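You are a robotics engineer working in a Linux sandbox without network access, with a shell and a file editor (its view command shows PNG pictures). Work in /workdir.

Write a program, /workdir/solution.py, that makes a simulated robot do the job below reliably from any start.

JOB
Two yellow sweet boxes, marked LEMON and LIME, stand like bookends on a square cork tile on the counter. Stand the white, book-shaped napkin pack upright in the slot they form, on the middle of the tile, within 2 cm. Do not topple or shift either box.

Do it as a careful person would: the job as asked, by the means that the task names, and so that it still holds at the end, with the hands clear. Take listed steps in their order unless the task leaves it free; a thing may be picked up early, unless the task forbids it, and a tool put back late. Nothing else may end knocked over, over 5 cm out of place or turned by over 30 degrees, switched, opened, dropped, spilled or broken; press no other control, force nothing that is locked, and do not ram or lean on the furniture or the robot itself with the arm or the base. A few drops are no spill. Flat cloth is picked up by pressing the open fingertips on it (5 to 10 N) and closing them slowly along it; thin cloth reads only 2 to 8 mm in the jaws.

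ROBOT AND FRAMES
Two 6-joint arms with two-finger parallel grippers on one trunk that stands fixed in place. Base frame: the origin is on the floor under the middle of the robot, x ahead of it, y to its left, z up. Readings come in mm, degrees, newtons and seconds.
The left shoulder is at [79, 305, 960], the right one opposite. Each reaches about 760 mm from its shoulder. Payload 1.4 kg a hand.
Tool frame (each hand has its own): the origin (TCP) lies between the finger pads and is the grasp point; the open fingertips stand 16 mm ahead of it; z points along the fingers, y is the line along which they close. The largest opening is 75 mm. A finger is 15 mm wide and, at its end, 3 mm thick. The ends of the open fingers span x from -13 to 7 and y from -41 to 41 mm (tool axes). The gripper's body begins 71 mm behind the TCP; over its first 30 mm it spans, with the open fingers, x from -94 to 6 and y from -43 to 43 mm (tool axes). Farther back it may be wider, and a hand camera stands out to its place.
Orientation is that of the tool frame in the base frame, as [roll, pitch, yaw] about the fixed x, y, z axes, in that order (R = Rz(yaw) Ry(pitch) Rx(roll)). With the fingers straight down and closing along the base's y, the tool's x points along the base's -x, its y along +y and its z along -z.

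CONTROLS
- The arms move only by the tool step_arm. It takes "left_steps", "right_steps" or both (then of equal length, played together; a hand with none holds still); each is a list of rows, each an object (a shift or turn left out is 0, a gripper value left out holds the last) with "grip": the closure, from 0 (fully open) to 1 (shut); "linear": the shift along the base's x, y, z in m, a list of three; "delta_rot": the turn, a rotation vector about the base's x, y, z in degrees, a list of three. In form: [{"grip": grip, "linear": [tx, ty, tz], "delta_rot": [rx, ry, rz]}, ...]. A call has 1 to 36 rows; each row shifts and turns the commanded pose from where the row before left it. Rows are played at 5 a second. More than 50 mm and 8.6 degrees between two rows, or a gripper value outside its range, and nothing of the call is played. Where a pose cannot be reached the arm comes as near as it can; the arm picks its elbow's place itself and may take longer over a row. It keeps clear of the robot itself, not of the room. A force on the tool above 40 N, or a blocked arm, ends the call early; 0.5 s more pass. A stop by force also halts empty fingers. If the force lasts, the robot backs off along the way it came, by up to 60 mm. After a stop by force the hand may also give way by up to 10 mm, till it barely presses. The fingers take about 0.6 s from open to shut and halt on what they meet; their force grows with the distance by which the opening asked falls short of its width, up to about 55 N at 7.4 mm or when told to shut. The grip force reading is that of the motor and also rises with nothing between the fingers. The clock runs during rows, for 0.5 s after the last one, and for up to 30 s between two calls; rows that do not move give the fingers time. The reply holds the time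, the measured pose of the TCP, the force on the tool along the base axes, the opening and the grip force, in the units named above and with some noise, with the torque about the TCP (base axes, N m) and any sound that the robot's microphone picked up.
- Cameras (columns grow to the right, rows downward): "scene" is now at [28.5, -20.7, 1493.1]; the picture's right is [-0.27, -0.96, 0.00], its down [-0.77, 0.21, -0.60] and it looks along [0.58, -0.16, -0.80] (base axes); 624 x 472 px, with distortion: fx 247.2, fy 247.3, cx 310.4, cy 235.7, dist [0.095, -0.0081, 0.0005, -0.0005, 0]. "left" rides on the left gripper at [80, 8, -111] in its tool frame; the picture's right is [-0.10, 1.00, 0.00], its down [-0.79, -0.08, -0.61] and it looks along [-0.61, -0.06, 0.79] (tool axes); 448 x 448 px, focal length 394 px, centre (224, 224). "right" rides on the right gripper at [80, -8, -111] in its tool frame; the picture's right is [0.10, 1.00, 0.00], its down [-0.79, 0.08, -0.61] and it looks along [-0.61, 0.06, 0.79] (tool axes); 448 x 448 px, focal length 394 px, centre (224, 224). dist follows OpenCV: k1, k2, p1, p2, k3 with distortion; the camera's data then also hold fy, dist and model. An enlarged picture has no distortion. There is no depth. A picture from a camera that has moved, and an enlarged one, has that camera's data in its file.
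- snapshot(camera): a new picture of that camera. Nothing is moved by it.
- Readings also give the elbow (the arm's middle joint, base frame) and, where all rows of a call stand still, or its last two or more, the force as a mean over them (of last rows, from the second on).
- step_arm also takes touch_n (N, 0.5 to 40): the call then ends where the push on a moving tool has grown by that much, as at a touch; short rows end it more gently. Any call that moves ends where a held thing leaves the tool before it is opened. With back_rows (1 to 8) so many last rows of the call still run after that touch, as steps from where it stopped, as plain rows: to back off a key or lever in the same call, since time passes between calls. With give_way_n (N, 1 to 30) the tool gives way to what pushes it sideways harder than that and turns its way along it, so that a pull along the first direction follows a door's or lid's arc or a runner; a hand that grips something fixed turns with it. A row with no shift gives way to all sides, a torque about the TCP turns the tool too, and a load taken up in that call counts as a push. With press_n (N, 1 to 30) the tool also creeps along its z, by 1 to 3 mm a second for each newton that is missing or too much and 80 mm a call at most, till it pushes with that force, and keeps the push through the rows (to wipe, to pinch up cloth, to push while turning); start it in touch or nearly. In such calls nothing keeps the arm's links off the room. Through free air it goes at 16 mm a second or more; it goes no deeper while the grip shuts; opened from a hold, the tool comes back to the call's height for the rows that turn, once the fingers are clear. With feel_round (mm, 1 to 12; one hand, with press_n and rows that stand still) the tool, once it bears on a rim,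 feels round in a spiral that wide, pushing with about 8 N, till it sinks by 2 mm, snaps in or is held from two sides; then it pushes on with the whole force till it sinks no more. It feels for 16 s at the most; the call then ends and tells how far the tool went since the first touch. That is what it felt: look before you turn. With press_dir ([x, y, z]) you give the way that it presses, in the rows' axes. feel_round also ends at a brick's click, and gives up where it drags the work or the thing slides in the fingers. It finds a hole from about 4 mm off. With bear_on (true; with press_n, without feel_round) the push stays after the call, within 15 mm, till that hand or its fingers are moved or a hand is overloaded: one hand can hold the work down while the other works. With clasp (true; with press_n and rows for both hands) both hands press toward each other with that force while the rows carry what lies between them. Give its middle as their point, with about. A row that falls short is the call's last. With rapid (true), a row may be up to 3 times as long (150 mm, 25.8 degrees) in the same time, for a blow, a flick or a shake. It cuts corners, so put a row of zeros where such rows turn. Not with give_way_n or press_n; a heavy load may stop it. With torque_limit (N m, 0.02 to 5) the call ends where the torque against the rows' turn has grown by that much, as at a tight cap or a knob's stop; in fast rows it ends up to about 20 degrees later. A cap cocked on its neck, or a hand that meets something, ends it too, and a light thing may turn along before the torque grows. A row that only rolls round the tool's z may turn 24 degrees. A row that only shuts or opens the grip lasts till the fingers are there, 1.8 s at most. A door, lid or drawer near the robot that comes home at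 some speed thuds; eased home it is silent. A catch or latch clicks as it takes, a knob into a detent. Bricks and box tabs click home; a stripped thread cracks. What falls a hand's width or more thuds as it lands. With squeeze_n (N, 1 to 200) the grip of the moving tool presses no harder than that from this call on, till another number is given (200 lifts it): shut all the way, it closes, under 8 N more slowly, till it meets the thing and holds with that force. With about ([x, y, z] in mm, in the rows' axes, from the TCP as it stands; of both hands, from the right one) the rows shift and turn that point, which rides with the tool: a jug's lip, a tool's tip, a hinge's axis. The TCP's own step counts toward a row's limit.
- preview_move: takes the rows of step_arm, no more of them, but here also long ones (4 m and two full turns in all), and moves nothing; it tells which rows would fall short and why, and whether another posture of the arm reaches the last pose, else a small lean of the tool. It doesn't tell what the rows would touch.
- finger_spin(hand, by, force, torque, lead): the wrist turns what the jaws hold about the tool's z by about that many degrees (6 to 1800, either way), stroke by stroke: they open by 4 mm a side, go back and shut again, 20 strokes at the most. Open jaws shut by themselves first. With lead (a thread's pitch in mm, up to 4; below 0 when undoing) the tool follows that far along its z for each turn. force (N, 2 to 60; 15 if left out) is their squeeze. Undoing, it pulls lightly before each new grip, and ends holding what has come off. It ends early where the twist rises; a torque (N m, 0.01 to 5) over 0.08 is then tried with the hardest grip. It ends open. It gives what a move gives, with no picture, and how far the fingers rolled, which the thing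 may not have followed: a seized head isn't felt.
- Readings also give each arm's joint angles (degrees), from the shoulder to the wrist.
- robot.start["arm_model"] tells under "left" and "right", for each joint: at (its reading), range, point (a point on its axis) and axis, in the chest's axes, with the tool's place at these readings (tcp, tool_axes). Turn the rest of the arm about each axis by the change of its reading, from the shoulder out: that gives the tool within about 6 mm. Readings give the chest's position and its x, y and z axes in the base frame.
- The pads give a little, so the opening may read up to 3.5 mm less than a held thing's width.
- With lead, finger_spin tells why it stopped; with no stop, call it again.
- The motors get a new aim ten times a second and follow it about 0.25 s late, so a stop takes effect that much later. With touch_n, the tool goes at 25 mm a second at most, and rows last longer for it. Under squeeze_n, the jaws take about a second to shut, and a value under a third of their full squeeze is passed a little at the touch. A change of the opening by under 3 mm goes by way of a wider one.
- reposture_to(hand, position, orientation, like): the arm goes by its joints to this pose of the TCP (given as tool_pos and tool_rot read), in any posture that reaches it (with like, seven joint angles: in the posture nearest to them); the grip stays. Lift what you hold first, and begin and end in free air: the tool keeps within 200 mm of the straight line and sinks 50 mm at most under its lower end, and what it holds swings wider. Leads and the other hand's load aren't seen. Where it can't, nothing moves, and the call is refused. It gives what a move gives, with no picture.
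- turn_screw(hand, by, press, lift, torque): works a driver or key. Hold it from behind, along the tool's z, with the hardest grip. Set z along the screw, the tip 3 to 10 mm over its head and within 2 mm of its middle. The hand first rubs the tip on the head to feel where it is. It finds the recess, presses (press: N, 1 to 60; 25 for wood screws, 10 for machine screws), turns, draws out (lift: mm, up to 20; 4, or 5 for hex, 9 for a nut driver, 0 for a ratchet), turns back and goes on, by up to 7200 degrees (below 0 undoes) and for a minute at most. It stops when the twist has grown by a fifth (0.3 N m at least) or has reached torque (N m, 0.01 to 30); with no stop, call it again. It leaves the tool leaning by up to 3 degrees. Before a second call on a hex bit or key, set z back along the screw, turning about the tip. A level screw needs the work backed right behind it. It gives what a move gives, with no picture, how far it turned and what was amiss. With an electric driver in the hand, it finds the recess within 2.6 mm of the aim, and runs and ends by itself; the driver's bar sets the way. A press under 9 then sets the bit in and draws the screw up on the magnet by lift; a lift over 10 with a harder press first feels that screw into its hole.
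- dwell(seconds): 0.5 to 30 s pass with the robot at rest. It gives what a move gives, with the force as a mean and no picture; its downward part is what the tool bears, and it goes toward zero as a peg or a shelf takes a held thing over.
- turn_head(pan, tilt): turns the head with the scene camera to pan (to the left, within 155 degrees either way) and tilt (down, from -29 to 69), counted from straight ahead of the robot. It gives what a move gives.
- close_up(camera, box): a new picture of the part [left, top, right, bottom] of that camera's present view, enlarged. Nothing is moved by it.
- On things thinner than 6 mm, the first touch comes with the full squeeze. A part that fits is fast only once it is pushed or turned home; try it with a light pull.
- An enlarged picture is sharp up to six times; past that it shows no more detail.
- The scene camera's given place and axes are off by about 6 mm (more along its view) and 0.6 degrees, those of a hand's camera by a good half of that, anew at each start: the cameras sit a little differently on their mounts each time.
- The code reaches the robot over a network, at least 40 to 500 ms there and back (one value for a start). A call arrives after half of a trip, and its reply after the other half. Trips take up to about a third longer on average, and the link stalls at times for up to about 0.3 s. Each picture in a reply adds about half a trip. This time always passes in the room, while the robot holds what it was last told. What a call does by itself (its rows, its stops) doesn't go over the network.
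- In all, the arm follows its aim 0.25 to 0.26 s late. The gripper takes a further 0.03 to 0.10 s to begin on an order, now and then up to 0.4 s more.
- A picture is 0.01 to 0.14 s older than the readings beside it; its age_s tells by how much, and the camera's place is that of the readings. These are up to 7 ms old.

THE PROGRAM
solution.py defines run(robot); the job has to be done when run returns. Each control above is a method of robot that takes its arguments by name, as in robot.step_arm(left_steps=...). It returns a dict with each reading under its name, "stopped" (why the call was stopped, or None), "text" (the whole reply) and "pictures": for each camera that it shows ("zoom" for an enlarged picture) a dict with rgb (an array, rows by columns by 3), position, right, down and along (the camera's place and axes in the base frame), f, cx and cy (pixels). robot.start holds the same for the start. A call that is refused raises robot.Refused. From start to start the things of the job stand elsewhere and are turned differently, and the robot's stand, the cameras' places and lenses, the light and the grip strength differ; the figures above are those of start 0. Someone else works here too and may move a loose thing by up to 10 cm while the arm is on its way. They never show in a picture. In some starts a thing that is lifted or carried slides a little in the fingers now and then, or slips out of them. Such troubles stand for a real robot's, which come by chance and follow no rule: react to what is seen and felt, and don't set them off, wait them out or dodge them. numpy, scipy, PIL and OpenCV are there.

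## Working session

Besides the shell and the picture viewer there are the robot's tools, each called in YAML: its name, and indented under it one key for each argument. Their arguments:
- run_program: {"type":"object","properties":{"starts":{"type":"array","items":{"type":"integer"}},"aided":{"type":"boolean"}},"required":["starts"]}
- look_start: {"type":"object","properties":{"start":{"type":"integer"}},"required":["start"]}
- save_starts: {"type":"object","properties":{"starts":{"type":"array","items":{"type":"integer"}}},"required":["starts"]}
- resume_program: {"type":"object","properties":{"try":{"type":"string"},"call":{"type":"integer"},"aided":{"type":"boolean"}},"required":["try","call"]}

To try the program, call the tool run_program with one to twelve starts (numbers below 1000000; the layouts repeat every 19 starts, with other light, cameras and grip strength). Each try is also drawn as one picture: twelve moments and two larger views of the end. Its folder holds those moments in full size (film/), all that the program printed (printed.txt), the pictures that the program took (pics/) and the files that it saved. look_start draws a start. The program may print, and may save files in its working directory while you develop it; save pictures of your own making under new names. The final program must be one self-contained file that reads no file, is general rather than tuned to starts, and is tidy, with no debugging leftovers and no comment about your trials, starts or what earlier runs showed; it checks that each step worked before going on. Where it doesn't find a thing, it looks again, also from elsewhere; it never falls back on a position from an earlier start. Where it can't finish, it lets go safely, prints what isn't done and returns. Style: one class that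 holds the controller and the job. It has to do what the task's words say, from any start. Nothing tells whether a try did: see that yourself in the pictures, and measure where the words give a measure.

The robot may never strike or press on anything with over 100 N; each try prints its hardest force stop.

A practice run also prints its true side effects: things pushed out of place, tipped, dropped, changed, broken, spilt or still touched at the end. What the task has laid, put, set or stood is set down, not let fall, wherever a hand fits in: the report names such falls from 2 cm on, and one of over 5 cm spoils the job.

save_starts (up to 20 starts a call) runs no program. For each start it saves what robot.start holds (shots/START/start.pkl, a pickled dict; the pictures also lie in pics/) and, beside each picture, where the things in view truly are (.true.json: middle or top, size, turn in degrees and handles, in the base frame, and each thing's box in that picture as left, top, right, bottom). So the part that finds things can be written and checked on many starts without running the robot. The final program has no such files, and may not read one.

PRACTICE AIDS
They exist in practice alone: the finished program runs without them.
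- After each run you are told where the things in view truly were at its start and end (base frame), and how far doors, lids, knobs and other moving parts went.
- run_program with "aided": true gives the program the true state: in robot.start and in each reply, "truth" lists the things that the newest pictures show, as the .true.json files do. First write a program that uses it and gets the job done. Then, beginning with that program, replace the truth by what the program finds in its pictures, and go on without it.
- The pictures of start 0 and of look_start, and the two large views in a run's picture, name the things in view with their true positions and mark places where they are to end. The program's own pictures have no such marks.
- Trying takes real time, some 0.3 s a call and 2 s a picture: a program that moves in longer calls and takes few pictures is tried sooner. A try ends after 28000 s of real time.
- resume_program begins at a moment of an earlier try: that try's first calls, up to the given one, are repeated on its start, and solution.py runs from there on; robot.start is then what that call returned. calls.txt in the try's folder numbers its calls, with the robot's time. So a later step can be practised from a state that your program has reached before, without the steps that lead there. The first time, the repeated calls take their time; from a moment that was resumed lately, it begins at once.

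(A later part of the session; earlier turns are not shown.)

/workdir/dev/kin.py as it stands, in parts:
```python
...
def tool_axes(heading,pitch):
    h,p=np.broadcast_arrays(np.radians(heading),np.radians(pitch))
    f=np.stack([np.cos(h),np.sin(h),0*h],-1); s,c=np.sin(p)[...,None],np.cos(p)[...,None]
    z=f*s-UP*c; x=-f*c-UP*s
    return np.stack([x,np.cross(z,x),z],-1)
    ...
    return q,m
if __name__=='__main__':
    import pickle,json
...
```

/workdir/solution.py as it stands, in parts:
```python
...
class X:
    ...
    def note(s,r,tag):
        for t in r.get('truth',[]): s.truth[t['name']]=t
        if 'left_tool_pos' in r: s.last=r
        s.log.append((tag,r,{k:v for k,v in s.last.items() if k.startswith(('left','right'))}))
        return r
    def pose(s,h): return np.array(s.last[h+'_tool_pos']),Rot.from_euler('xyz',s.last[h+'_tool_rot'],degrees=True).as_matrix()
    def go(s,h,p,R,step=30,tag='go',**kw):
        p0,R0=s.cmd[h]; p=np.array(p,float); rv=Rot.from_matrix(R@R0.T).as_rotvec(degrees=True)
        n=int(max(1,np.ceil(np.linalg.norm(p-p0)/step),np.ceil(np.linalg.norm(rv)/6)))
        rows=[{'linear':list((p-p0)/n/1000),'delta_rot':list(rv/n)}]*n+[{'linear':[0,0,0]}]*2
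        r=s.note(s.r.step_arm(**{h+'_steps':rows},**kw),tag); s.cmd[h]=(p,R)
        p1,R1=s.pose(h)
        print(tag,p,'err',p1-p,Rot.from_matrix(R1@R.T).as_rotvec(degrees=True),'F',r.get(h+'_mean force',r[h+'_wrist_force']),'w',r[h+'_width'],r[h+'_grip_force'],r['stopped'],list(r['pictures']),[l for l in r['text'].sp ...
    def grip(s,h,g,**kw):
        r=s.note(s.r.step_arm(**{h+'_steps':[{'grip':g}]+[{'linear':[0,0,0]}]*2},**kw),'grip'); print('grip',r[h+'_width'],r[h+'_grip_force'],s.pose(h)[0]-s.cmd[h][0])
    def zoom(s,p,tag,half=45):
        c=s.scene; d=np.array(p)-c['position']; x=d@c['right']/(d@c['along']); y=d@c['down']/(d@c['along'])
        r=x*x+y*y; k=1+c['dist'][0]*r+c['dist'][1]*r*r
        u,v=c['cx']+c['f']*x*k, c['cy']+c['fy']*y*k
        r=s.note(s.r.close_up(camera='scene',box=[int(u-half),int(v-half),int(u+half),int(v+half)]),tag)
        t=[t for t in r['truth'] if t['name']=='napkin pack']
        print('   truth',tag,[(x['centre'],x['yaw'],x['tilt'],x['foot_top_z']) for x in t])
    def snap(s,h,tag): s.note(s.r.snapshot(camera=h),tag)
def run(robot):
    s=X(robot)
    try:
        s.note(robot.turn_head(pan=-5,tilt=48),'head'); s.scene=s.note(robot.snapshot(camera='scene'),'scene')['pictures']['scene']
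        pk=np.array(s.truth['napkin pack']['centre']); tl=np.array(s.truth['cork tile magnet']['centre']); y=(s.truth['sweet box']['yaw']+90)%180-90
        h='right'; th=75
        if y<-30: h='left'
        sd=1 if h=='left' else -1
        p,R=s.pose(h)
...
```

run_program:
  starts: [4,13,16]
  aided: true

```text
start 4: the program ran to its end; ended at 45 s after 42 calls; force stops 0; side effects: sweets tipped; sweets was pushed out of place; picture: runs/003_start4/film.png
truly, at the start (base frame, mm): napkin pack middle [512.0, 26.0, 983.0], turned -180.0 degrees; cork tile magnet middle [624.0, -196.0, 922.0], turned 131.0 degrees; sweet box middle [660.0, -251.0, 965.0], turned 41.0 degrees; sweet box middle [585.0, -150.0, 965.0], turned 41.0 degrees; melt key middle [453.0, -448.0, 1064.0], slid to -0.0 (shut 0.0, open 2.0); thirty second key middle [474.0, -448.0, 1050.0], slid to -0.0 (shut 0.0, open 2.0); veg key middle [453.0, -448.0, 1078.0], slid to -0.0 (shut 0.0, open 2.0); soften key middle [474.0, -448.0, 1064.0], slid to -0.0 (shut 0.0, open 2.0); ten second key middle [495.0, -448.0, 1050.0], slid to -0.0 (shut 0.0, open 2.0); pizza key middle [453.0, -448.0, 1092.0], slid to -0.0 (shut 0.0, open 2.0); plate key middle [474.0, -448.0, 1078.0], slid to -0.0 (shut 0.0, open 2.0); reheat key middle [495.0, -448.0, 1064.0], slid to -0.0 (shut 0.0, open 2.0); potato key middle [474.0, -448.0, 1092.0], slid to -0.0 (shut 0.0, open 2.0); drink key middle [495.0, -448.0, 1078.0], slid to -0.0 (shut 0.0, open 2.0); popcorn key middle [495.0, -448.0, 1092.0], slid to -0.0 (shut 0.0, open 2.0); corner cupboard door middle [404.0, -497.0, 512.0], turned to 0.0 degrees (shut 0.0, open 108.0)
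truly, at the end (base frame, mm): napkin pack middle [638.0, -195.0, 1027.0], turned -139.0 degrees; cork tile magnet middle [624.0, -196.0, 922.0], turned 131.0 degrees; sweet box middle [660.0, -251.0, 965.0], turned 41.0 degrees; sweet box middle [621.0, -192.0, 944.0], turned 40.0 degrees; reheat key middle [495.0, -448.0, 1064.0], slid to -0.0 (shut 0.0, open 2.0); ten second key middle [495.0, -448.0, 1050.0], slid to -0.0 (shut 0.0, open 2.0); plate key middle [474.0, -448.0, 1078.0], slid to -0.0 (shut 0.0, open 2.0); soften key middle [474.0, -448.0, 1064.0], slid to -0.0 (shut 0.0, open 2.0); thirty second key middle [474.0, -448.0, 1050.0], slid to -0.0 (shut 0.0, open 2.0); veg key middle [453.0, -448.0, 1078.0], slid to -0.0 (shut 0.0, open 2.0); melt key middle [453.0, -448.0, 1064.0], slid to -0.0 (shut 0.0, open 2.0); one minute key middle [453.0, -448.0, 1050.0], slid to -0.0 (shut 0.0, open 2.0); stop key middle [494.0, -448.0, 985.0], slid to -0.0 (shut 0.0, open 2.0); microwave door middle [700.0, -461.0, 1055.0], turned to -0.0 degrees (shut 0.0, open 100.0); start key middle [452.0, -448.0, 985.0], slid to -0.0 (shut 0.0, open 2.0); door release button middle [474.0, -446.0, 956.0], slid to -0.0 (shut 0.0, open 5.0)
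truly, parts that move: melt key slides from 0 (shut) to 2 (open) mm: -0 at the start, -0 to -0 on the way, -0 at the end; thirty second key slides from 0 (shut) to 2 (open) mm: -0 at the start, -0 to -0 on the way, -0 at the end; veg key slides from 0 (shut) to 2 (open) mm: -0 at the start, -0 to -0 on the way, -0 at the end; soften key slides from 0 (shut) to 2 (open) mm: -0 at the start, -0 to -0 on the way, -0 at the end; ten second key slides from 0 (shut) to 2 (open) mm: -0 at the start, -0 to -0 on the way, -0 at the end; pizza key slides from 0 (shut) to 2 (open) mm: -0 at the start, -0 to -0 on the way, -0 at the end; plate key slides from 0 (shut) to 2 (open) mm: -0 at the start, -0 to -0 on the way, -0 at the end; reheat key slides from 0 (shut) to 2 (open) mm: -0 at the start, -0 to -0 on the way, -0 at the end
3.53] w 47.4 52.2 None [] []
   truth lift [([510.0, 29.0, 983.0], -180.0, 0, [914.0, 1052.0])]
lift2 [ 487.   26. 1140.] err [  3.3   1.8 -18.3] [-2.   1.8  0.5] F [-0.39, -1.86, -4.0] w 47.4 52.5 None [] []
   truth lift2 [([494.0, 29.0, 1059.0], -180.0, 1, [989.0, 1129.0])]
hover [ 620.2 -199.3 1140. ] err [-3.2 -0.4 -7. ] [ 0.1  1.7 -0.6] F [-7.35, 0.62, -5.07] w 47.4 53.1 None [] []
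   truth hover [([620.0, -191.0, 1069.0], -140.0, 2, [999.0, 1139.0])]
zero [ 620.2 -199.3 1140. ] err [-3.2 -0.4 -6.9] [ 0.1  1.7 -0.6] F [-5.88, 0.53, -4.14] w 47.4 51.8 None [] []
zero [ 620.2 -199.3 1140. ] err [-3.1 -0.4 -6.9] [ 0.2  1.7 -0.6] F [-5.62, 0.49, -3.89] w 47.4 52.3 None [] []
small [ 620.2 -197.3 1140. ] err [-2.4 -1.8 -6.6] [ 0.1  1.6 -0.5] F [-6.94, 0.68, -4.51] w 47.4 52.8 None [] []
small [ 620.2 -195.3 1140. ] err [-1.9 -1.9 -6.3] [ 0.1  1.6 -0.4] F [-7.13, -0.8, -4.78] w 47.4 52.7 None [] []
small [ 620.2 -193.3 1140. ] err [-1.6 -2.6 -5.9] [ 0.1  1.5 -0.2] F [-6.97, -0.39, -4.57] w 47.4 52.3 None [] []
small [ 620.2 -191.3 1140. ] err [-1.6 -3.  -6.2] [ 0.1  1.5 -0.1] F [-4.51, -0.7, -2.94] w 47.4 52.8 None [] []
back [ 620.2 -199.3 1140. ] err [-1.8  1.6 -6.6] [ 0.1  1.8 -0.3] F [-4.89, 1.16, -3.69] w 47.4 52.5 None [] []
   truth hover2 [([621.0, -188.0, 1069.0], -139.0, 2, [999.0, 1139.0])]
fix [ 623.2 -207.3 1140. ] err [-2.5 -1.3 -5.4] [ 0.1  1.6 -0.5] F [-7.96, 1.32, -5.61] w 47.4 52.2 None [] []
low [ 623.2 -207.3 1060. ] err [ 5.2  2.9 29. ] [ 1.  -4.5  0.9] F [5.69, -0.4, 6.64] w 47.3 52.3 None [] []
   truth low [([635.0, -196.0, 1027.0], -139.0, 2, [957.0, 1098.0])]
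down [ 623.2 -207.3 1025. ] err [ 4.5  7.  64.9] [ 2.1 -6.9  1.7] F [-1.4, 0.3, -1.6] w 47.3 52.0 stopped in row 7 (right hand): the force on the tool changed by as much as was asked; the commanded pose now lies on the row's line, as far along as the tool got [] ["stopped in row 7 (right hand): the force on the tool changed by as much as was asked; the commanded pose now lies on the row's line, as far along as the tool got"]
   truth down [([634.0, -194.0, 1028.0], -138.0, 2, [958.0, 1098.0])]
zero [ 627.7 -200.3 1089.9] err [0.  0.  0.1] [-0.1  0.  -0. ] F [-1.02, -0.08, -0.44] w 47.3 52.7 None [] []
grip 75.0 0.1 [-0.3 -0.4 -1.8]
   truth open [([638.0, -195.0, 1027.0], -139.0, 0, [958.0, 1096.0])]
out [ 559.8 -259.3 1119.9] err [ 2.4 -0.4 -4.7] [-0.4  0.2 -0.7] F [6.11, -0.45, 1.93] w 75.0 0.1 None [] []
   truth out [([638.0, -195.0, 1027.0], -139.0, 0, [958.0, 1096.0])]

start 13: the program ran to its end; ended at 52 s after 42 calls; force stops 0; side effects: napkin pack tipped; picture: runs/003_start13/film.png
truly, at the start (base frame, mm): napkin pack middle [558.0, -9.0, 983.0], turned -180.0 degrees; cork tile magnet middle [557.0, -213.0, 922.0], turned -115.0 degrees; sweet box middle [593.0, -158.0, 965.0], turned 155.0 degrees; sweet box middle [531.0, -267.0, 965.0], turned 155.0 degrees; door release button middle [524.0, -446.0, 956.0], slid to -0.0 (shut 0.0, open 5.0); top kitchen chest drawer middle [644.0, 104.0, 784.0], slid to 0.0 (shut 0.0, open 455.0); corner cupboard door middle [454.0, -497.0, 512.0], turned to 0.0 degrees (shut 0.0, open 108.0)
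truly, at the end (base frame, mm): napkin pack middle [482.0, 4.0, 952.0], turned -5.0 degrees; cork tile magnet middle [557.0, -213.0, 922.0], turned -115.0 degrees; sweet box middle [593.0, -158.0, 965.0], turned 155.0 degrees; sweet box middle [531.0, -267.0, 965.0], turned 155.0 degrees; reheat key middle [545.0, -448.0, 1064.0], slid to -0.0 (shut 0.0, open 2.0); ten second key middle [545.0, -448.0, 1050.0], slid to -0.0 (shut 0.0, open 2.0); soften key middle [524.0, -448.0, 1064.0], slid to -0.0 (shut 0.0, open 2.0); thirty second key middle [524.0, -448.0, 1050.0], slid to -0.0 (shut 0.0, open 2.0); one key middle [545.0, -448.0, 1030.0], slid to -0.0 (shut 0.0, open 2.0); popcorn key middle [545.0, -448.0, 1092.0], slid to -0.0 (shut 0.0, open 2.0); two key middle [524.0, -448.0, 1030.0], slid to -0.0 (shut 0.0, open 2.0); melt key middle [503.0, -448.0, 1064.0], slid to -0.0 (shut 0.0, open 2.0); one minute key middle [503.0, -448.0, 1050.0], slid to -0.0 (shut 0.0, open 2.0); four key middle [545.0, -448.0, 1016.0], slid to -0.0 (shut 0.0, open 2.0); five key middle [523.0, -448.0, 1016.0], slid to -0.0 (shut 0.0, open 2.0); three key middle [502.0, -448.0, 1030.0], slid to -0.0 (shut 0.0, open 2.0)
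truly, parts that move: door release button slides from 0 (shut) to 5 (open) mm: -0 at the start, -0 to -0 on the way, -0 at the end; top kitchen chest drawer slides from 0 (shut) to 455 (open) mm: 0 at the start, 0 to 0 on the way, 0 at the end; corner cupboard door turns from 0 (shut) to 108 (open) degrees: 0 at the start, 0 to 0 on the way, 0 at the end; veg key slides from 0 (shut) to 2 (open) mm: -0 at the start, -0 to -0 on the way, -0 at the end; pizza key slides from 0 (shut) to 2 (open) mm: -0 at the start, -0 to -0 on the way, -0 at the end; potato key slides from 0 (shut) to 2 (open) mm: -0 at the start, -0 to -0 on the way, -0 at the end; second kitchen chest drawer slides from 0 (shut) to 455 (open) mm: 0 at the start, 0 to 0 on the way, 0 at the end; microwave door turns from 0 (shut) to 100 (open) degrees: -0 at the start, -0 to -0 on the way, -0 at the end
.6  5.1]
   truth shut [([559.0, -6.0, 984.0], 180.0, 1, [914.0, 1053.0])]
lift [ 553.   -9. 1060.] err [ -2.1  -2.  -19.1] [-1.8  2.2 -0.3] F [-0.56, -0.6, -3.97] w 48.9 58.0 None [] []
   truth lift [([555.0, -9.0, 996.0], 180.0, 4, [924.0, 1068.0])]
lift2 [ 533.   -9. 1140.] err [ 2.  -0.7 -9.3] [-0.8  0.7  0.5] F [0.53, -0.96, -3.98] w 0.0 44.6 stopped in row 7 (right hand): the held thing left the tool; the commanded pose is now the measured one [] ['stopped in row 7 (right hand): the held thing left the tool; the commanded pose is now the measured one']
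   truth lift2 [([482.0, 4.0, 952.0], -5.0, 90, [914.0, 990.0])]
hover [ 552.5 -210.9 1140. ] err [  3.8   2.5 -12.2] [-0.6  1.3  0.9] F [5.15, 2.8, 3.0] w 0.0 44.8 None [] []
   truth hover [([482.0, 4.0, 952.0], -5.0, 90, [914.0, 990.0])]
zero [ 552.5 -210.9 1140. ] err [  3.8   2.4 -12.3] [-0.6  1.3  0.9] F [3.61, 1.83, 1.75] w 0.0 44.6 None [] []
zero [ 552.5 -210.9 1140. ] err [  3.7   2.4 -12.3] [-0.7  1.4  0.9] F [3.57, 2.08, 2.02] w 0.0 44.8 None [] []
small [ 552.5 -208.9 1140. ] err [  3.1   1.1 -12.2] [-0.7  1.4  1. ] F [2.63, 1.47, 1.82] w 0.0 44.5 None [] []
small [ 552.5 -206.9 1140. ] err [  2.7  -0.4 -12.1] [-0.7  1.4  0.9] F [1.71, 0.46, 0.45] w 0.0 44.7 None [] []
small [ 552.5 -204.9 1140. ] err [  2.5  -1.5 -12. ] [-0.8  1.3  0.8] F [-1.08, -1.54, -1.2] w 0.0 45.0 None [] []
small [ 552.5 -202.9 1140. ] err [  1.7  -1.6 -11.4] [-0.8  1.2  0.8] F [-2.59, -2.53, -3.11] w 0.0 44.8 None [] []
back [ 552.5 -210.9 1140. ] err [  2.6   1.9 -12.7] [-0.8  1.3  0.6] F [5.16, 2.88, 2.82] w 0.0 44.5 None [] []
   truth hover2 [([482.0, 4.0, 952.0], -5.0, 90, [914.0, 990.0])]
fix [ 627.5 -427.9 1140. ] err [ -0.3  -0.4 -10. ] [-0.2  0.8  0.1] F [-7.02, 1.29, -3.75] w 0.0 45.3 None [] []
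low [ 627.5 -427.9 1060. ] err [ 0.5 -1.2 -2.6] [-0.2  0.4  0.3] F [-0.21, 0.14, 2.66] w 0.0 44.8 None [] []
   truth low [([482.0, 4.0, 952.0], -5.0, 90, [914.0, 990.0])]
down [ 627.5 -427.9 1025. ] err [ 0.4 -0.7 -2.1] [-0.3  0.3  0.3] F [0.25, 0.56, 2.56] w 0.0 44.2 None [] []
   truth down [([482.0, 4.0, 952.0], -5.0, 90, [914.0, 990.0])]
zero [ 627.9 -428.6 1022.9] err [ 0.   0.  -0.1] [ 0.   0.1 -0. ] F [-0.02, 0.35, 1.9] w 0.0 44.6 None [] []
grip 74.6 0.1 [ 5.7 25.1 -1. ]
   truth open [([482.0, 4.0, 952.0], -5.0, 90, [914.0, 990.0])]
out [ 546.3 -390.6 1052.9] err [ 4.2 -1.6 -6.8] [-0.1  0.3  0.5] F [4.85, -1.54, 0.33] w 75.1 0.1 None [] []
   truth out [([482.0, 4.0, 952.0], -5.0, 90, [914.0, 990.0])]

start 16: the program ran to its end; ended at 49 s after 42 calls; force stops 0; side effects: none; picture: runs/003_start16/film.png
truly, at the start (base frame, mm): napkin pack middle [497.0, 245.0, 983.0], turned -180.0 degrees; cork tile magnet middle [553.0, -106.0, 922.0], turned 38.0 degrees; sweet box middle [496.0, -139.0, 965.0], turned -52.0 degrees; sweet box middle [600.0, -69.0, 965.0], turned -52.0 degrees; door release button middle [524.0, -446.0, 956.0], slid to -0.0 (shut 0.0, open 5.0); one minute key middle [503.0, -448.0, 1050.0], slid to -0.0 (shut 0.0, open 2.0); stop key middle [544.0, -448.0, 985.0], slid to -0.0 (shut 0.0, open 2.0); melt key middle [503.0, -448.0, 1064.0], slid to -0.0 (shut 0.0, open 2.0); thirty second key middle [524.0, -448.0, 1050.0], slid to -0.0 (shut 0.0, open 2.0); veg key middle [503.0, -448.0, 1078.0], slid to -0.0 (shut 0.0, open 2.0); soften key middle [524.0, -448.0, 1064.0], slid to -0.0 (shut 0.0, open 2.0); pizza key middle [503.0, -448.0, 1092.0], slid to -0.0 (shut 0.0, open 2.0); ten second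 key middle [545.0, -448.0, 1050.0], slid to -0.0 (shut 0.0, open 2.0); plate key middle [524.0, -448.0, 1078.0], slid to -0.0 (shut 0.0, open 2.0); reheat key middle [545.0, -448.0, 1064.0], slid to -0.0 (shut 0.0, open 2.0); potato key middle [524.0, -448.0, 1092.0], slid to -0.0 (shut 0.0, open 2.0)
truly, at the end (base frame, mm): napkin pack middle [551.0, -107.0, 999.0], turned 128.0 degrees; cork tile magnet middle [553.0, -106.0, 922.0], turned 38.0 degrees; sweet box middle [496.0, -139.0, 965.0], turned -52.0 degrees; sweet box middle [600.0, -69.0, 965.0], turned -52.0 degrees; door release button middle [524.0, -446.0, 956.0], slid to -0.0 (shut 0.0, open 5.0); one minute key middle [503.0, -448.0, 1050.0], slid to -0.0 (shut 0.0, open 2.0); stop key middle [544.0, -448.0, 985.0], slid to -0.0 (shut 0.0, open 2.0); melt key middle [503.0, -448.0, 1064.0], slid to -0.0 (shut 0.0, open 2.0); thirty second key middle [524.0, -448.0, 1050.0], slid to -0.0 (shut 0.0, open 2.0); veg key middle [503.0, -448.0, 1078.0], slid to -0.0 (shut 0.0, open 2.0); soften key middle [524.0, -448.0, 1064.0], slid to -0.0 (shut 0.0, open 2.0); pizza key middle [503.0, -448.0, 1092.0], slid to -0.0 (shut 0.0, open 2.0); ten second key middle [545.0, -448.0, 1050.0], slid to -0.0 (shut 0.0, open 2.0); plate key middle [524.0, -448.0, 1078.0], slid to -0.0 (shut 0.0, open 2.0); reheat key middle [545.0, -448.0, 1064.0], slid to -0.0 (shut 0.0, open 2.0); potato key middle [524.0, -448.0, 1092.0], slid to -0.0 (shut 0.0, open 2.0)
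truly, parts that move: door release button slides from 0 (shut) to 5 (open) mm: -0 at the start, -0 to -0 on the way, -0 at the end; one minute key slides from 0 (shut) to 2 (open) mm: -0 at the start, -0 to -0 on the way, -0 at the end; stop key slides from 0 (shut) to 2 (open) mm: -0 at the start, -0 to -0 on the way, -0 at the end; melt key slides from 0 (shut) to 2 (open) mm: -0 at the start, -0 to -0 on the way, -0 at the end; thirty second key slides from 0 (shut) to 2 (open) mm: -0 at the start, -0 to -0 on the way, -0 at the end; veg key slides from 0 (shut) to 2 (open) mm: -0 at the start, -0 to -0 on the way, -0 at the end; soften key slides from 0 (shut) to 2 (open) mm: -0 at the start, -0 to -0 on the way, -0 at the end; pizza key slides from 0 (shut) to 2 (open) mm: -0 at the start, -0 to -0 on the way, -0 at the end
0.1 2.4 0.1] F [0.75, -1.16, -4.41] w 47.6 51.5 None [] []
   truth lift [([495.0, 246.0, 1008.0], 180.0, 2, [937.0, 1078.0])]
lift2 [ 472.  245. 1140.] err [  0.2   0.7 -15.4] [ 0.2  2.3 -0.1] F [0.32, 0.89, -4.22] w 47.6 51.6 None [] []
   truth lift2 [([480.0, 248.0, 1089.0], -180.0, 2, [1019.0, 1159.0])]
hover [ 549.9 -102.1 1140. ] err [ 0.3  3.4 -6.5] [0.7 1.1 0.5] F [-4.65, 3.48, -3.98] w 47.6 51.7 None [] []
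   truth hover [([558.0, -97.0, 1094.0], 129.0, 2, [1024.0, 1165.0])]
zero [ 549.9 -102.1 1140. ] err [ 0.3  3.3 -6.7] [0.7 1.1 0.5] F [-2.49, 1.93, -2.21] w 47.6 51.4 None [] []
zero [ 549.9 -102.1 1140. ] err [ 0.3  3.2 -6.7] [0.7 1.1 0.5] F [-2.06, 1.84, -1.84] w 47.6 51.7 None [] []
small [ 549.9 -100.1 1140. ] err [ 0.4  1.5 -6.7] [0.6 1.1 0.5] F [-2.69, 1.74, -2.92] w 47.6 51.7 None [] []
small [ 549.9  -98.1 1140. ] err [ 0.6  0.4 -9.4] [0.9 1.5 0.3] F [3.27, -2.76, 1.61] w 47.6 52.4 None [] []
small [ 549.9  -96.1 1140. ] err [  0.4  -1.  -15.6] [1.3 2.1 0.2] F [5.66, -4.13, 2.08] w 47.6 51.5 None [] []
small [ 549.9  -94.1 1140. ] err [  0.5  -2.6 -16.1] [1.3 2.1 0.1] F [6.14, -4.78, 1.97] w 47.6 51.8 None [] []
back [ 549.9 -102.1 1140. ] err [-0.8  2.9 -9.1] [ 0.9  1.5 -0. ] F [-6.85, 5.62, -5.41] w 47.6 51.6 None [] []
   truth hover2 [([557.0, -98.0, 1092.0], 128.0, 2, [1022.0, 1162.0])]
fix [ 545.9 -110.1 1140. ] err [-1.4  2.4 -7.8] [ 0.9  1.1 -0.4] F [-6.26, 5.12, -4.79] w 47.6 51.9 None [] []
low [ 545.9 -110.1 1060. ] err [ -0.8   1.3 -18.6] [ 1.7  2.2 -0.2] F [4.91, -3.54, 0.54] w 47.6 51.5 None [] []
   truth low [([552.0, -107.0, 1002.0], 128.0, 3, [930.0, 1073.0])]
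down [ 545.9 -110.1 1025. ] err [-0.3  0.4 14.3] [ 1.3  1.7 -0.2] F [-5.5, 3.9, -3.1] w 47.6 51.5 stopped in row 3 (left hand): the force on the tool changed by as much as was asked; the commanded pose now lies on the row's line, as far along as the tool got [] ["stopped in row 3 (left hand): the force on the tool changed by as much as was asked; the commanded pose now lies on the row's line, as far along as the tool got"]
   truth down [([553.0, -107.0, 1000.0], 128.0, 2, [930.0, 1071.0])]
zero [ 545.6 -109.7 1039.3] err [0.  0.  0.1] [-0.   0.  -0.1] F [-2.76, 2.15, -1.86] w 47.6 52.2 None [] []
grip 74.3 0.1 [0.  0.1 0.2]
   truth open [([551.0, -107.0, 999.0], 128.0, 0, [930.0, 1068.0])]
out [ 490.2  -38.8 1069.3] err [ 0.4 -2.2 -4.8] [0.3 0.8 0.1] F [4.77, -3.63, 1.07] w 74.3 0.1 None [] []
   truth out [([551.0, -107.0, 999.0], 128.0, 0, [930.0, 1068.0])]
```

```bash
cd /workdir; for s in 4 13 16; do head -12 runs/003_start$s/printed.txt | cut -c1-150; echo; done
cat > dev/mont.py <<'E'
import sys,glob,cv2,numpy as np
def mont(ims,cols,w,h,out):
    rows=-(-len(ims)//cols); M=np.zeros((rows*h,cols*w,3),np.uint8)
    for i,(n,a) in enumerate(ims):
        k=min(w/a.shape[1],h/a.shape[0]); a=cv2.resize(a,(int(a.shape[1]*k),int(a.shape[0]*k)),interpolation=cv2.INTER_AREA)
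        cv2.putText(a,n,(3,14),0,0.45,(255,0,255),1,cv2.LINE_AA)
        M[i//cols*h:i//cols*h+a.shape[0],i%cols*w:i%cols*w+a.shape[1]]=a
    cv2.imwrite(out,M)
if __name__=='__main__':
    cols=int(sys.argv[1]); w=int(sys.argv[2])
    mont([(f.replace('runs/','').replace('/pics','').replace('.png',''),cv2.imread(f)) for f in sys.argv[3:]],cols,w,int(w*.755),'/workdir/pics/a.png')
E
python dev/mont.py 4 380 $(ls runs/003_start4/pics/*.png | tail -n +5)
```

```text
go [ 262.5 -377.9 1020. ] err [-1.6 -0.1 -3.8] [ 0.2  0.6 -0.2] F [0.28, 1.26, -2.08] w 74.8 0.1 None [] []
go [ 300. -260. 1080.] err [-0.7  0.3  2.3] [-0.1  0.1  0.6] F [1.17, -0.67, 2.75] w 74.8 0.2 None [] []
pre [ 402.   26. 1030.] err [ 0.2 -1.1 -1.3] [-0.2  0.4  0.2] F [-2.48, -5.6, -1.32] w 74.8 0.1 None [] []
   truth pre [([512.0, 26.0, 983.0], -180.0, 0, [914.0, 1052.0])]
pre2 [ 437.   26. 1022.] err [-2.7 -0.9  1.3] [-0.3  0.2 -0.1] F [-3.64, -5.06, -1.27] w 74.8 0.2 None [] []
at [ 507.   26. 1022.] err [-1.5 -1.7  2.9] [ 0.1 -0.  -0. ] F [-4.22, -4.04, -0.99] w 74.8 0.0 None [] []
   truth at [([512.0, 26.0, 983.0], -180.0, 0, [914.0, 1052.0])]
grip 47.9 52.9 [-1.3 -1.7  2.7]
   truth shut [([512.0, 27.0, 983.0], 180.0, 0, [914.0, 1052.0])]
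lift [ 507.   26. 1060.] err [  0.   -0.6 -14.1] [-1.3  1.3  0.1] F [-1.09, -1.15, -3.53] w 47.4 52.2 None [] []
   truth lift [([510.0, 29.0, 983.0], -180.0, 0, [914.0, 1052.0])]
lift2 [ 487.   26. 1140.] err [  3.3   1.8 -18.3] [-2.   1.8  0.5] F [-0.39, -1.86, -4.0] w 47.4 52.5 None [] []

go [ 272.7 -299.9 1020. ] err [-0.3  0.  -2.9] [-0.   0.6  0. ] F [0.1, 0.19, -2.09] w 75.0 0.0 None [] []
go [ 300. -260. 1080.] err [-0.6 -0.6  1.5] [0.1 0.2 0.3] F [0.76, -1.54, 2.19] w 75.0 0.0 None [] []
pre [ 448.   -9. 1030.] err [-0.1 -2.   2.6] [0.2 0.3 0.2] F [-1.39, -3.36, -0.31] w 75.0 0.0 None [] []
   truth pre [([558.0, -9.0, 983.0], -180.0, 0, [914.0, 1052.0])]
pre2 [ 483.   -9. 1022.] err [-2.9 -3.2  0.6] [-0.3  0.3 -0.2] F [-4.29, -3.78, -0.78] w 75.0 0.0 None [] []
at [ 553.   -9. 1022.] err [-1.1 -1.1  4.4] [ 0.5 -0.4 -0.2] F [-5.52, -4.15, -1.42] w 75.0 0.1 None [] []
   truth at [([558.0, -9.0, 983.0], -180.0, 0, [914.0, 1052.0])]
grip 48.9 57.6 [-1.  -0.6  5.1]
   truth shut [([559.0, -6.0, 984.0], 180.0, 1, [914.0, 1053.0])]
lift [ 553.   -9. 1060.] err [ -2.1  -2.  -19.1] [-1.8  2.2 -0.3] F [-0.56, -0.6, -3.97] w 48.9 58.0 None [] []
   truth lift [([555.0, -9.0, 996.0], 180.0, 4, [924.0, 1068.0])]
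lift2 [ 533.   -9. 1140.] err [ 2.  -0.7 -9.3] [-0.8  0.7  0.5] F [0.53, -0.96, -3.98] w 0.0 44.6 stopped in row 7 (right hand): the held thing left t

go [ 277.2  299.7 1020. ] err [-1.  -0.4 -2.5] [ 0.   0.7 -0. ] F [-0.17, 0.61, -2.21] w 75.0 0.1 None [] []
go [ 300.  260. 1080.] err [-2.1 -0.1  1.6] [-0.1  0.5 -0.4] F [0.78, 1.76, 1.82] w 75.0 0.0 None [] []
pre [ 387.  245. 1030.] err [-0.6  0.6  3.4] [-0.2  0.2 -0.3] F [-0.28, 0.8, 2.01] w 75.0 0.0 None [] []
   truth pre [([497.0, 245.0, 983.0], -180.0, 0, [914.0, 1052.0])]
pre2 [ 422.  245. 1022.] err [-2.8  1.9 -4. ] [-0.   0.7  0.4] F [-3.65, -0.57, -1.34] w 75.0 0.0 None [] []
at [ 492.  245. 1022.] err [-3.6  0.  -3.2] [-0.2  0.7  0.4] F [-4.73, -0.05, -0.99] w 75.0 0.1 None [] []
   truth at [([497.0, 245.0, 983.0], -180.0, 0, [914.0, 1052.0])]
grip 47.6 52.4 [-3.1 -0.2 -3.6]
   truth shut [([497.0, 245.0, 983.0], 180.0, 0, [914.0, 1052.0])]
lift [ 492.  245. 1060.] err [ -4.1   0.4 -16.2] [0.1 2.4 0.1] F [0.75, -1.16, -4.41] w 47.6 51.5 None [] []
   truth lift [([495.0, 246.0, 1008.0], 180.0, 2, [937.0, 1078.0])]
lift2 [ 472.  245. 1140.] err [  0.2   0.7 -15.4] [ 0.2  2.3 -0.1] F [0.32, 0.89, -4.22] w 47.6 51.6 None [] []
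```

View /workdir/pics/a.png

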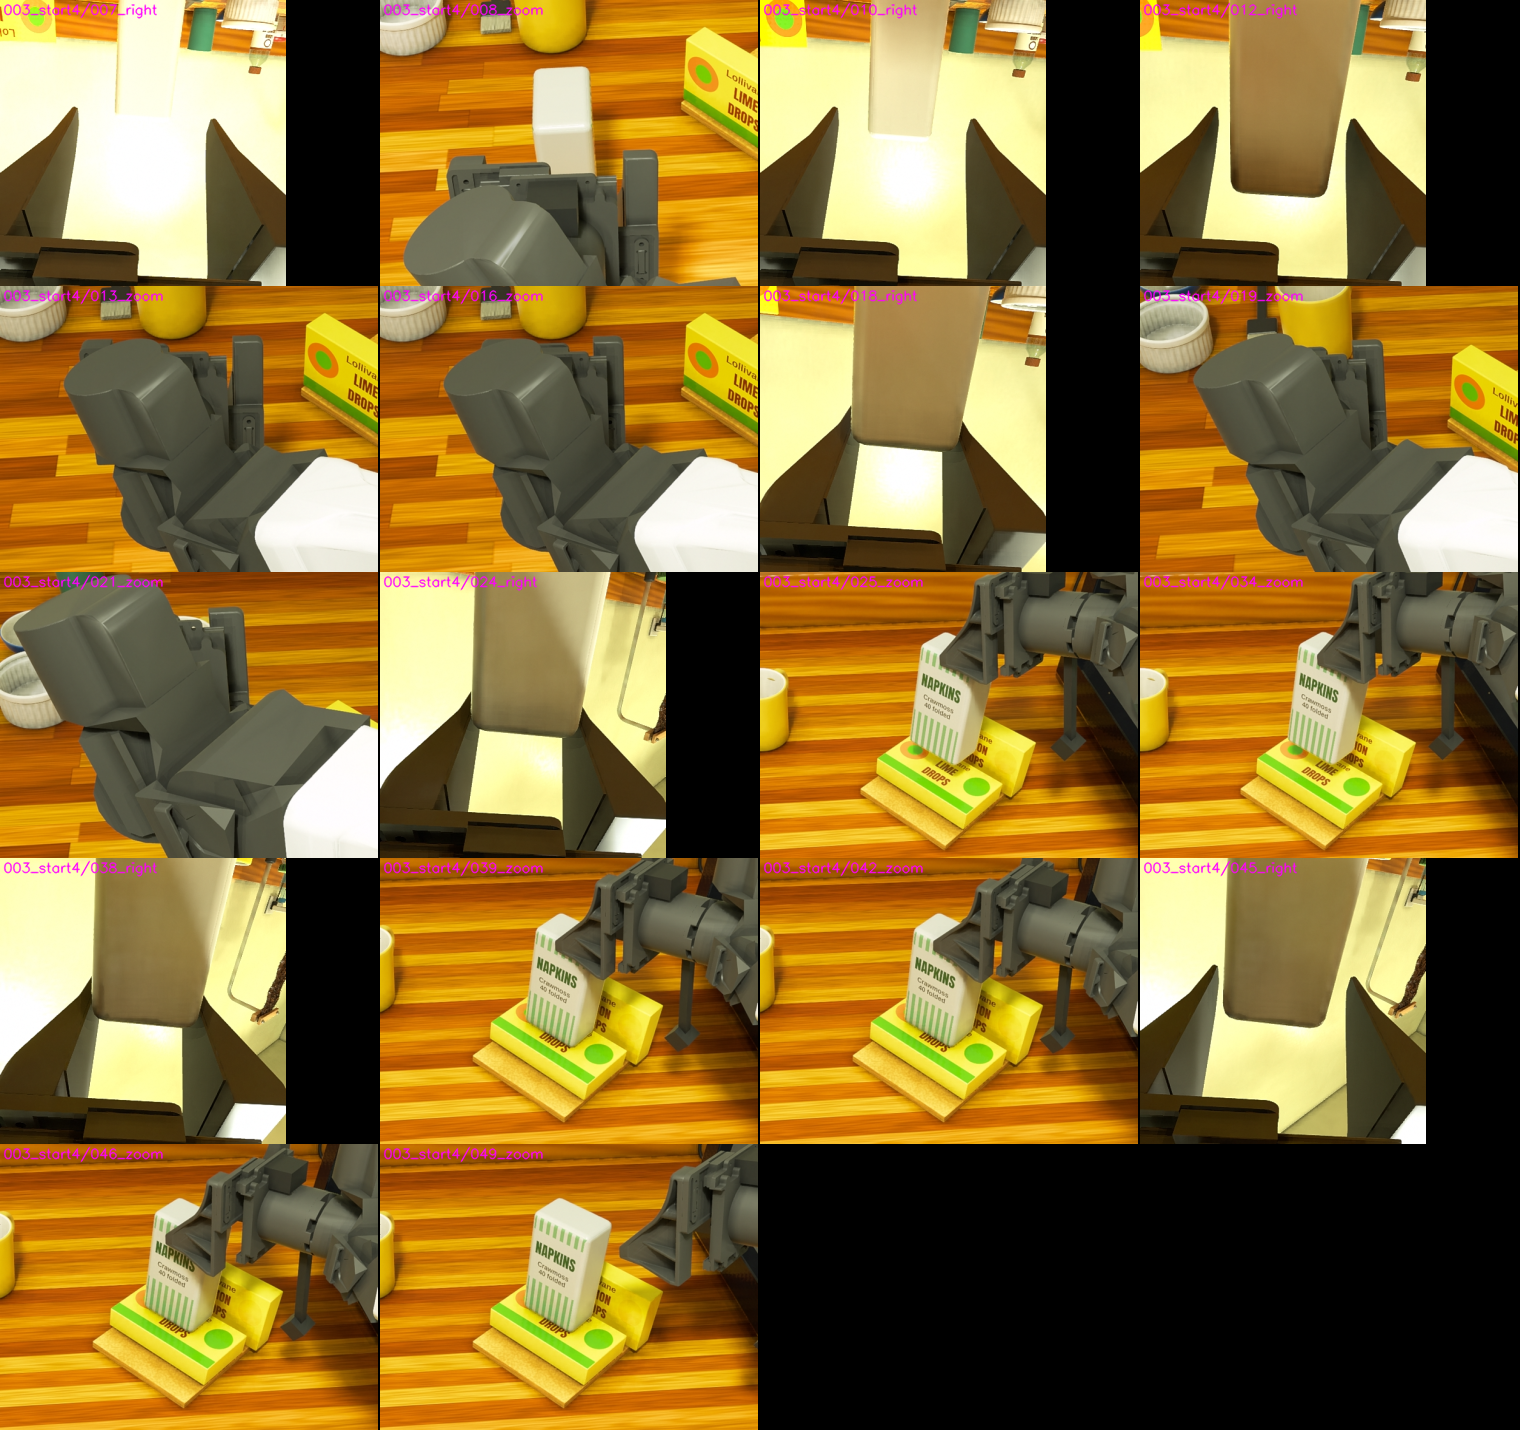

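```bash
cd /workdir; python - <<'E'
s=open('solution.py').read()
head=s[:s.index('def run(robot):')]
open('dev/xbase.py','w').write(head)
open('solution.py','w').write('''import sys
sys.path.insert(0,'/workdir/dev')
from xbase import *
import contextlib
def run(robot):
  with open('out.txt','w') as fo, contextlib.redirect_stdout(fo):
    s=X(robot)
    try:
        for h,sd in(('left',1),('right',-1)):
            p,R=s.pose(h)
            s.go(h,[p[0]-20,p[1],1020],R)
            s.go(h,[250,sd*360,1050],tool_axes(sd*18,45))
        s.note(robot.turn_head(pan=-3,tilt=48),'head'); s.scene=s.note(robot.snapshot(camera='scene'),'scene')['pictures']['scene']
        pk=np.array(s.truth['napkin pack']['centre']); tl=np.array(s.truth['cork tile magnet']['centre']); y=(s.truth['sweet box']['yaw']+90)%180-90
        s.zoom(pk,'pack',48); s.zoom(tl+[0,0,40],'tile',60)
        h='right' if pk[1]<100 else 'left'; th=[55,65,75,80][int(abs(s.scene['f'])*10)%4]
        if h=='right': th=max(th,65)
        sd=1 if h=='left' else -1
        s.go(h,[320,sd*260,1080],tool_axes(0,60))
        R=tool_axes(0,th)
        s.go(h,[pk[0]-120,pk[1],1080],R,tag='pre0')
        pk=np.array(s.truth['napkin pack']['centre']); print('pack',pk)
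        s.go(h,[pk[0]-120,pk[1],1005],R,tag='pre'); s.snap(h,'pre'); s.zoom(pk,'pre')
        pk=np.array(s.truth['napkin pack']['centre'])
        s.go(h,[pk[0]-80,pk[1],1002],R,tag='pre2'); s.snap(h,'pre2')
        s.go(h,[pk[0],pk[1],1002],R,step=12,tag='at'); s.snap(h,'at')
        s.grip(h,1); s.snap(h,'shut')
        def rep():
            t=s.truth['napkin pack']; print('  T',s.last['time_s'],np.array(t['centre'])-s.pose(h)[0],t['yaw'],t['tilt'],t['foot_top_z'],s.last[h+'_width'])
        rep()
        s.go(h,[pk[0],pk[1],1045],R,step=12,tag='lift'); rep(); s.snap(h,'lift')
        for dy in [40,80,40,0,40,80,40,0,40,80]:
            s.go(h,[pk[0],pk[1]+dy,1045],R,step=15,tag='carry'); rep()
            if s.last[h+'_width']<20: break
        s.snap(h,'end')
        s.go(h,[pk[0],pk[1]+dy,990],R,step=4,tag='down',touch_n=5); rep()
        s.cmd[h]=s.pose(h)
        s.grip(h,0); rep()
        s.go(h,s.cmd[h][0]-[100,0,-20],R,step=15,tag='out'); rep()
    finally:
        pickle.dump(s.log,open('log.pkl','wb'))
''')
E
```

```text
(no output)
```

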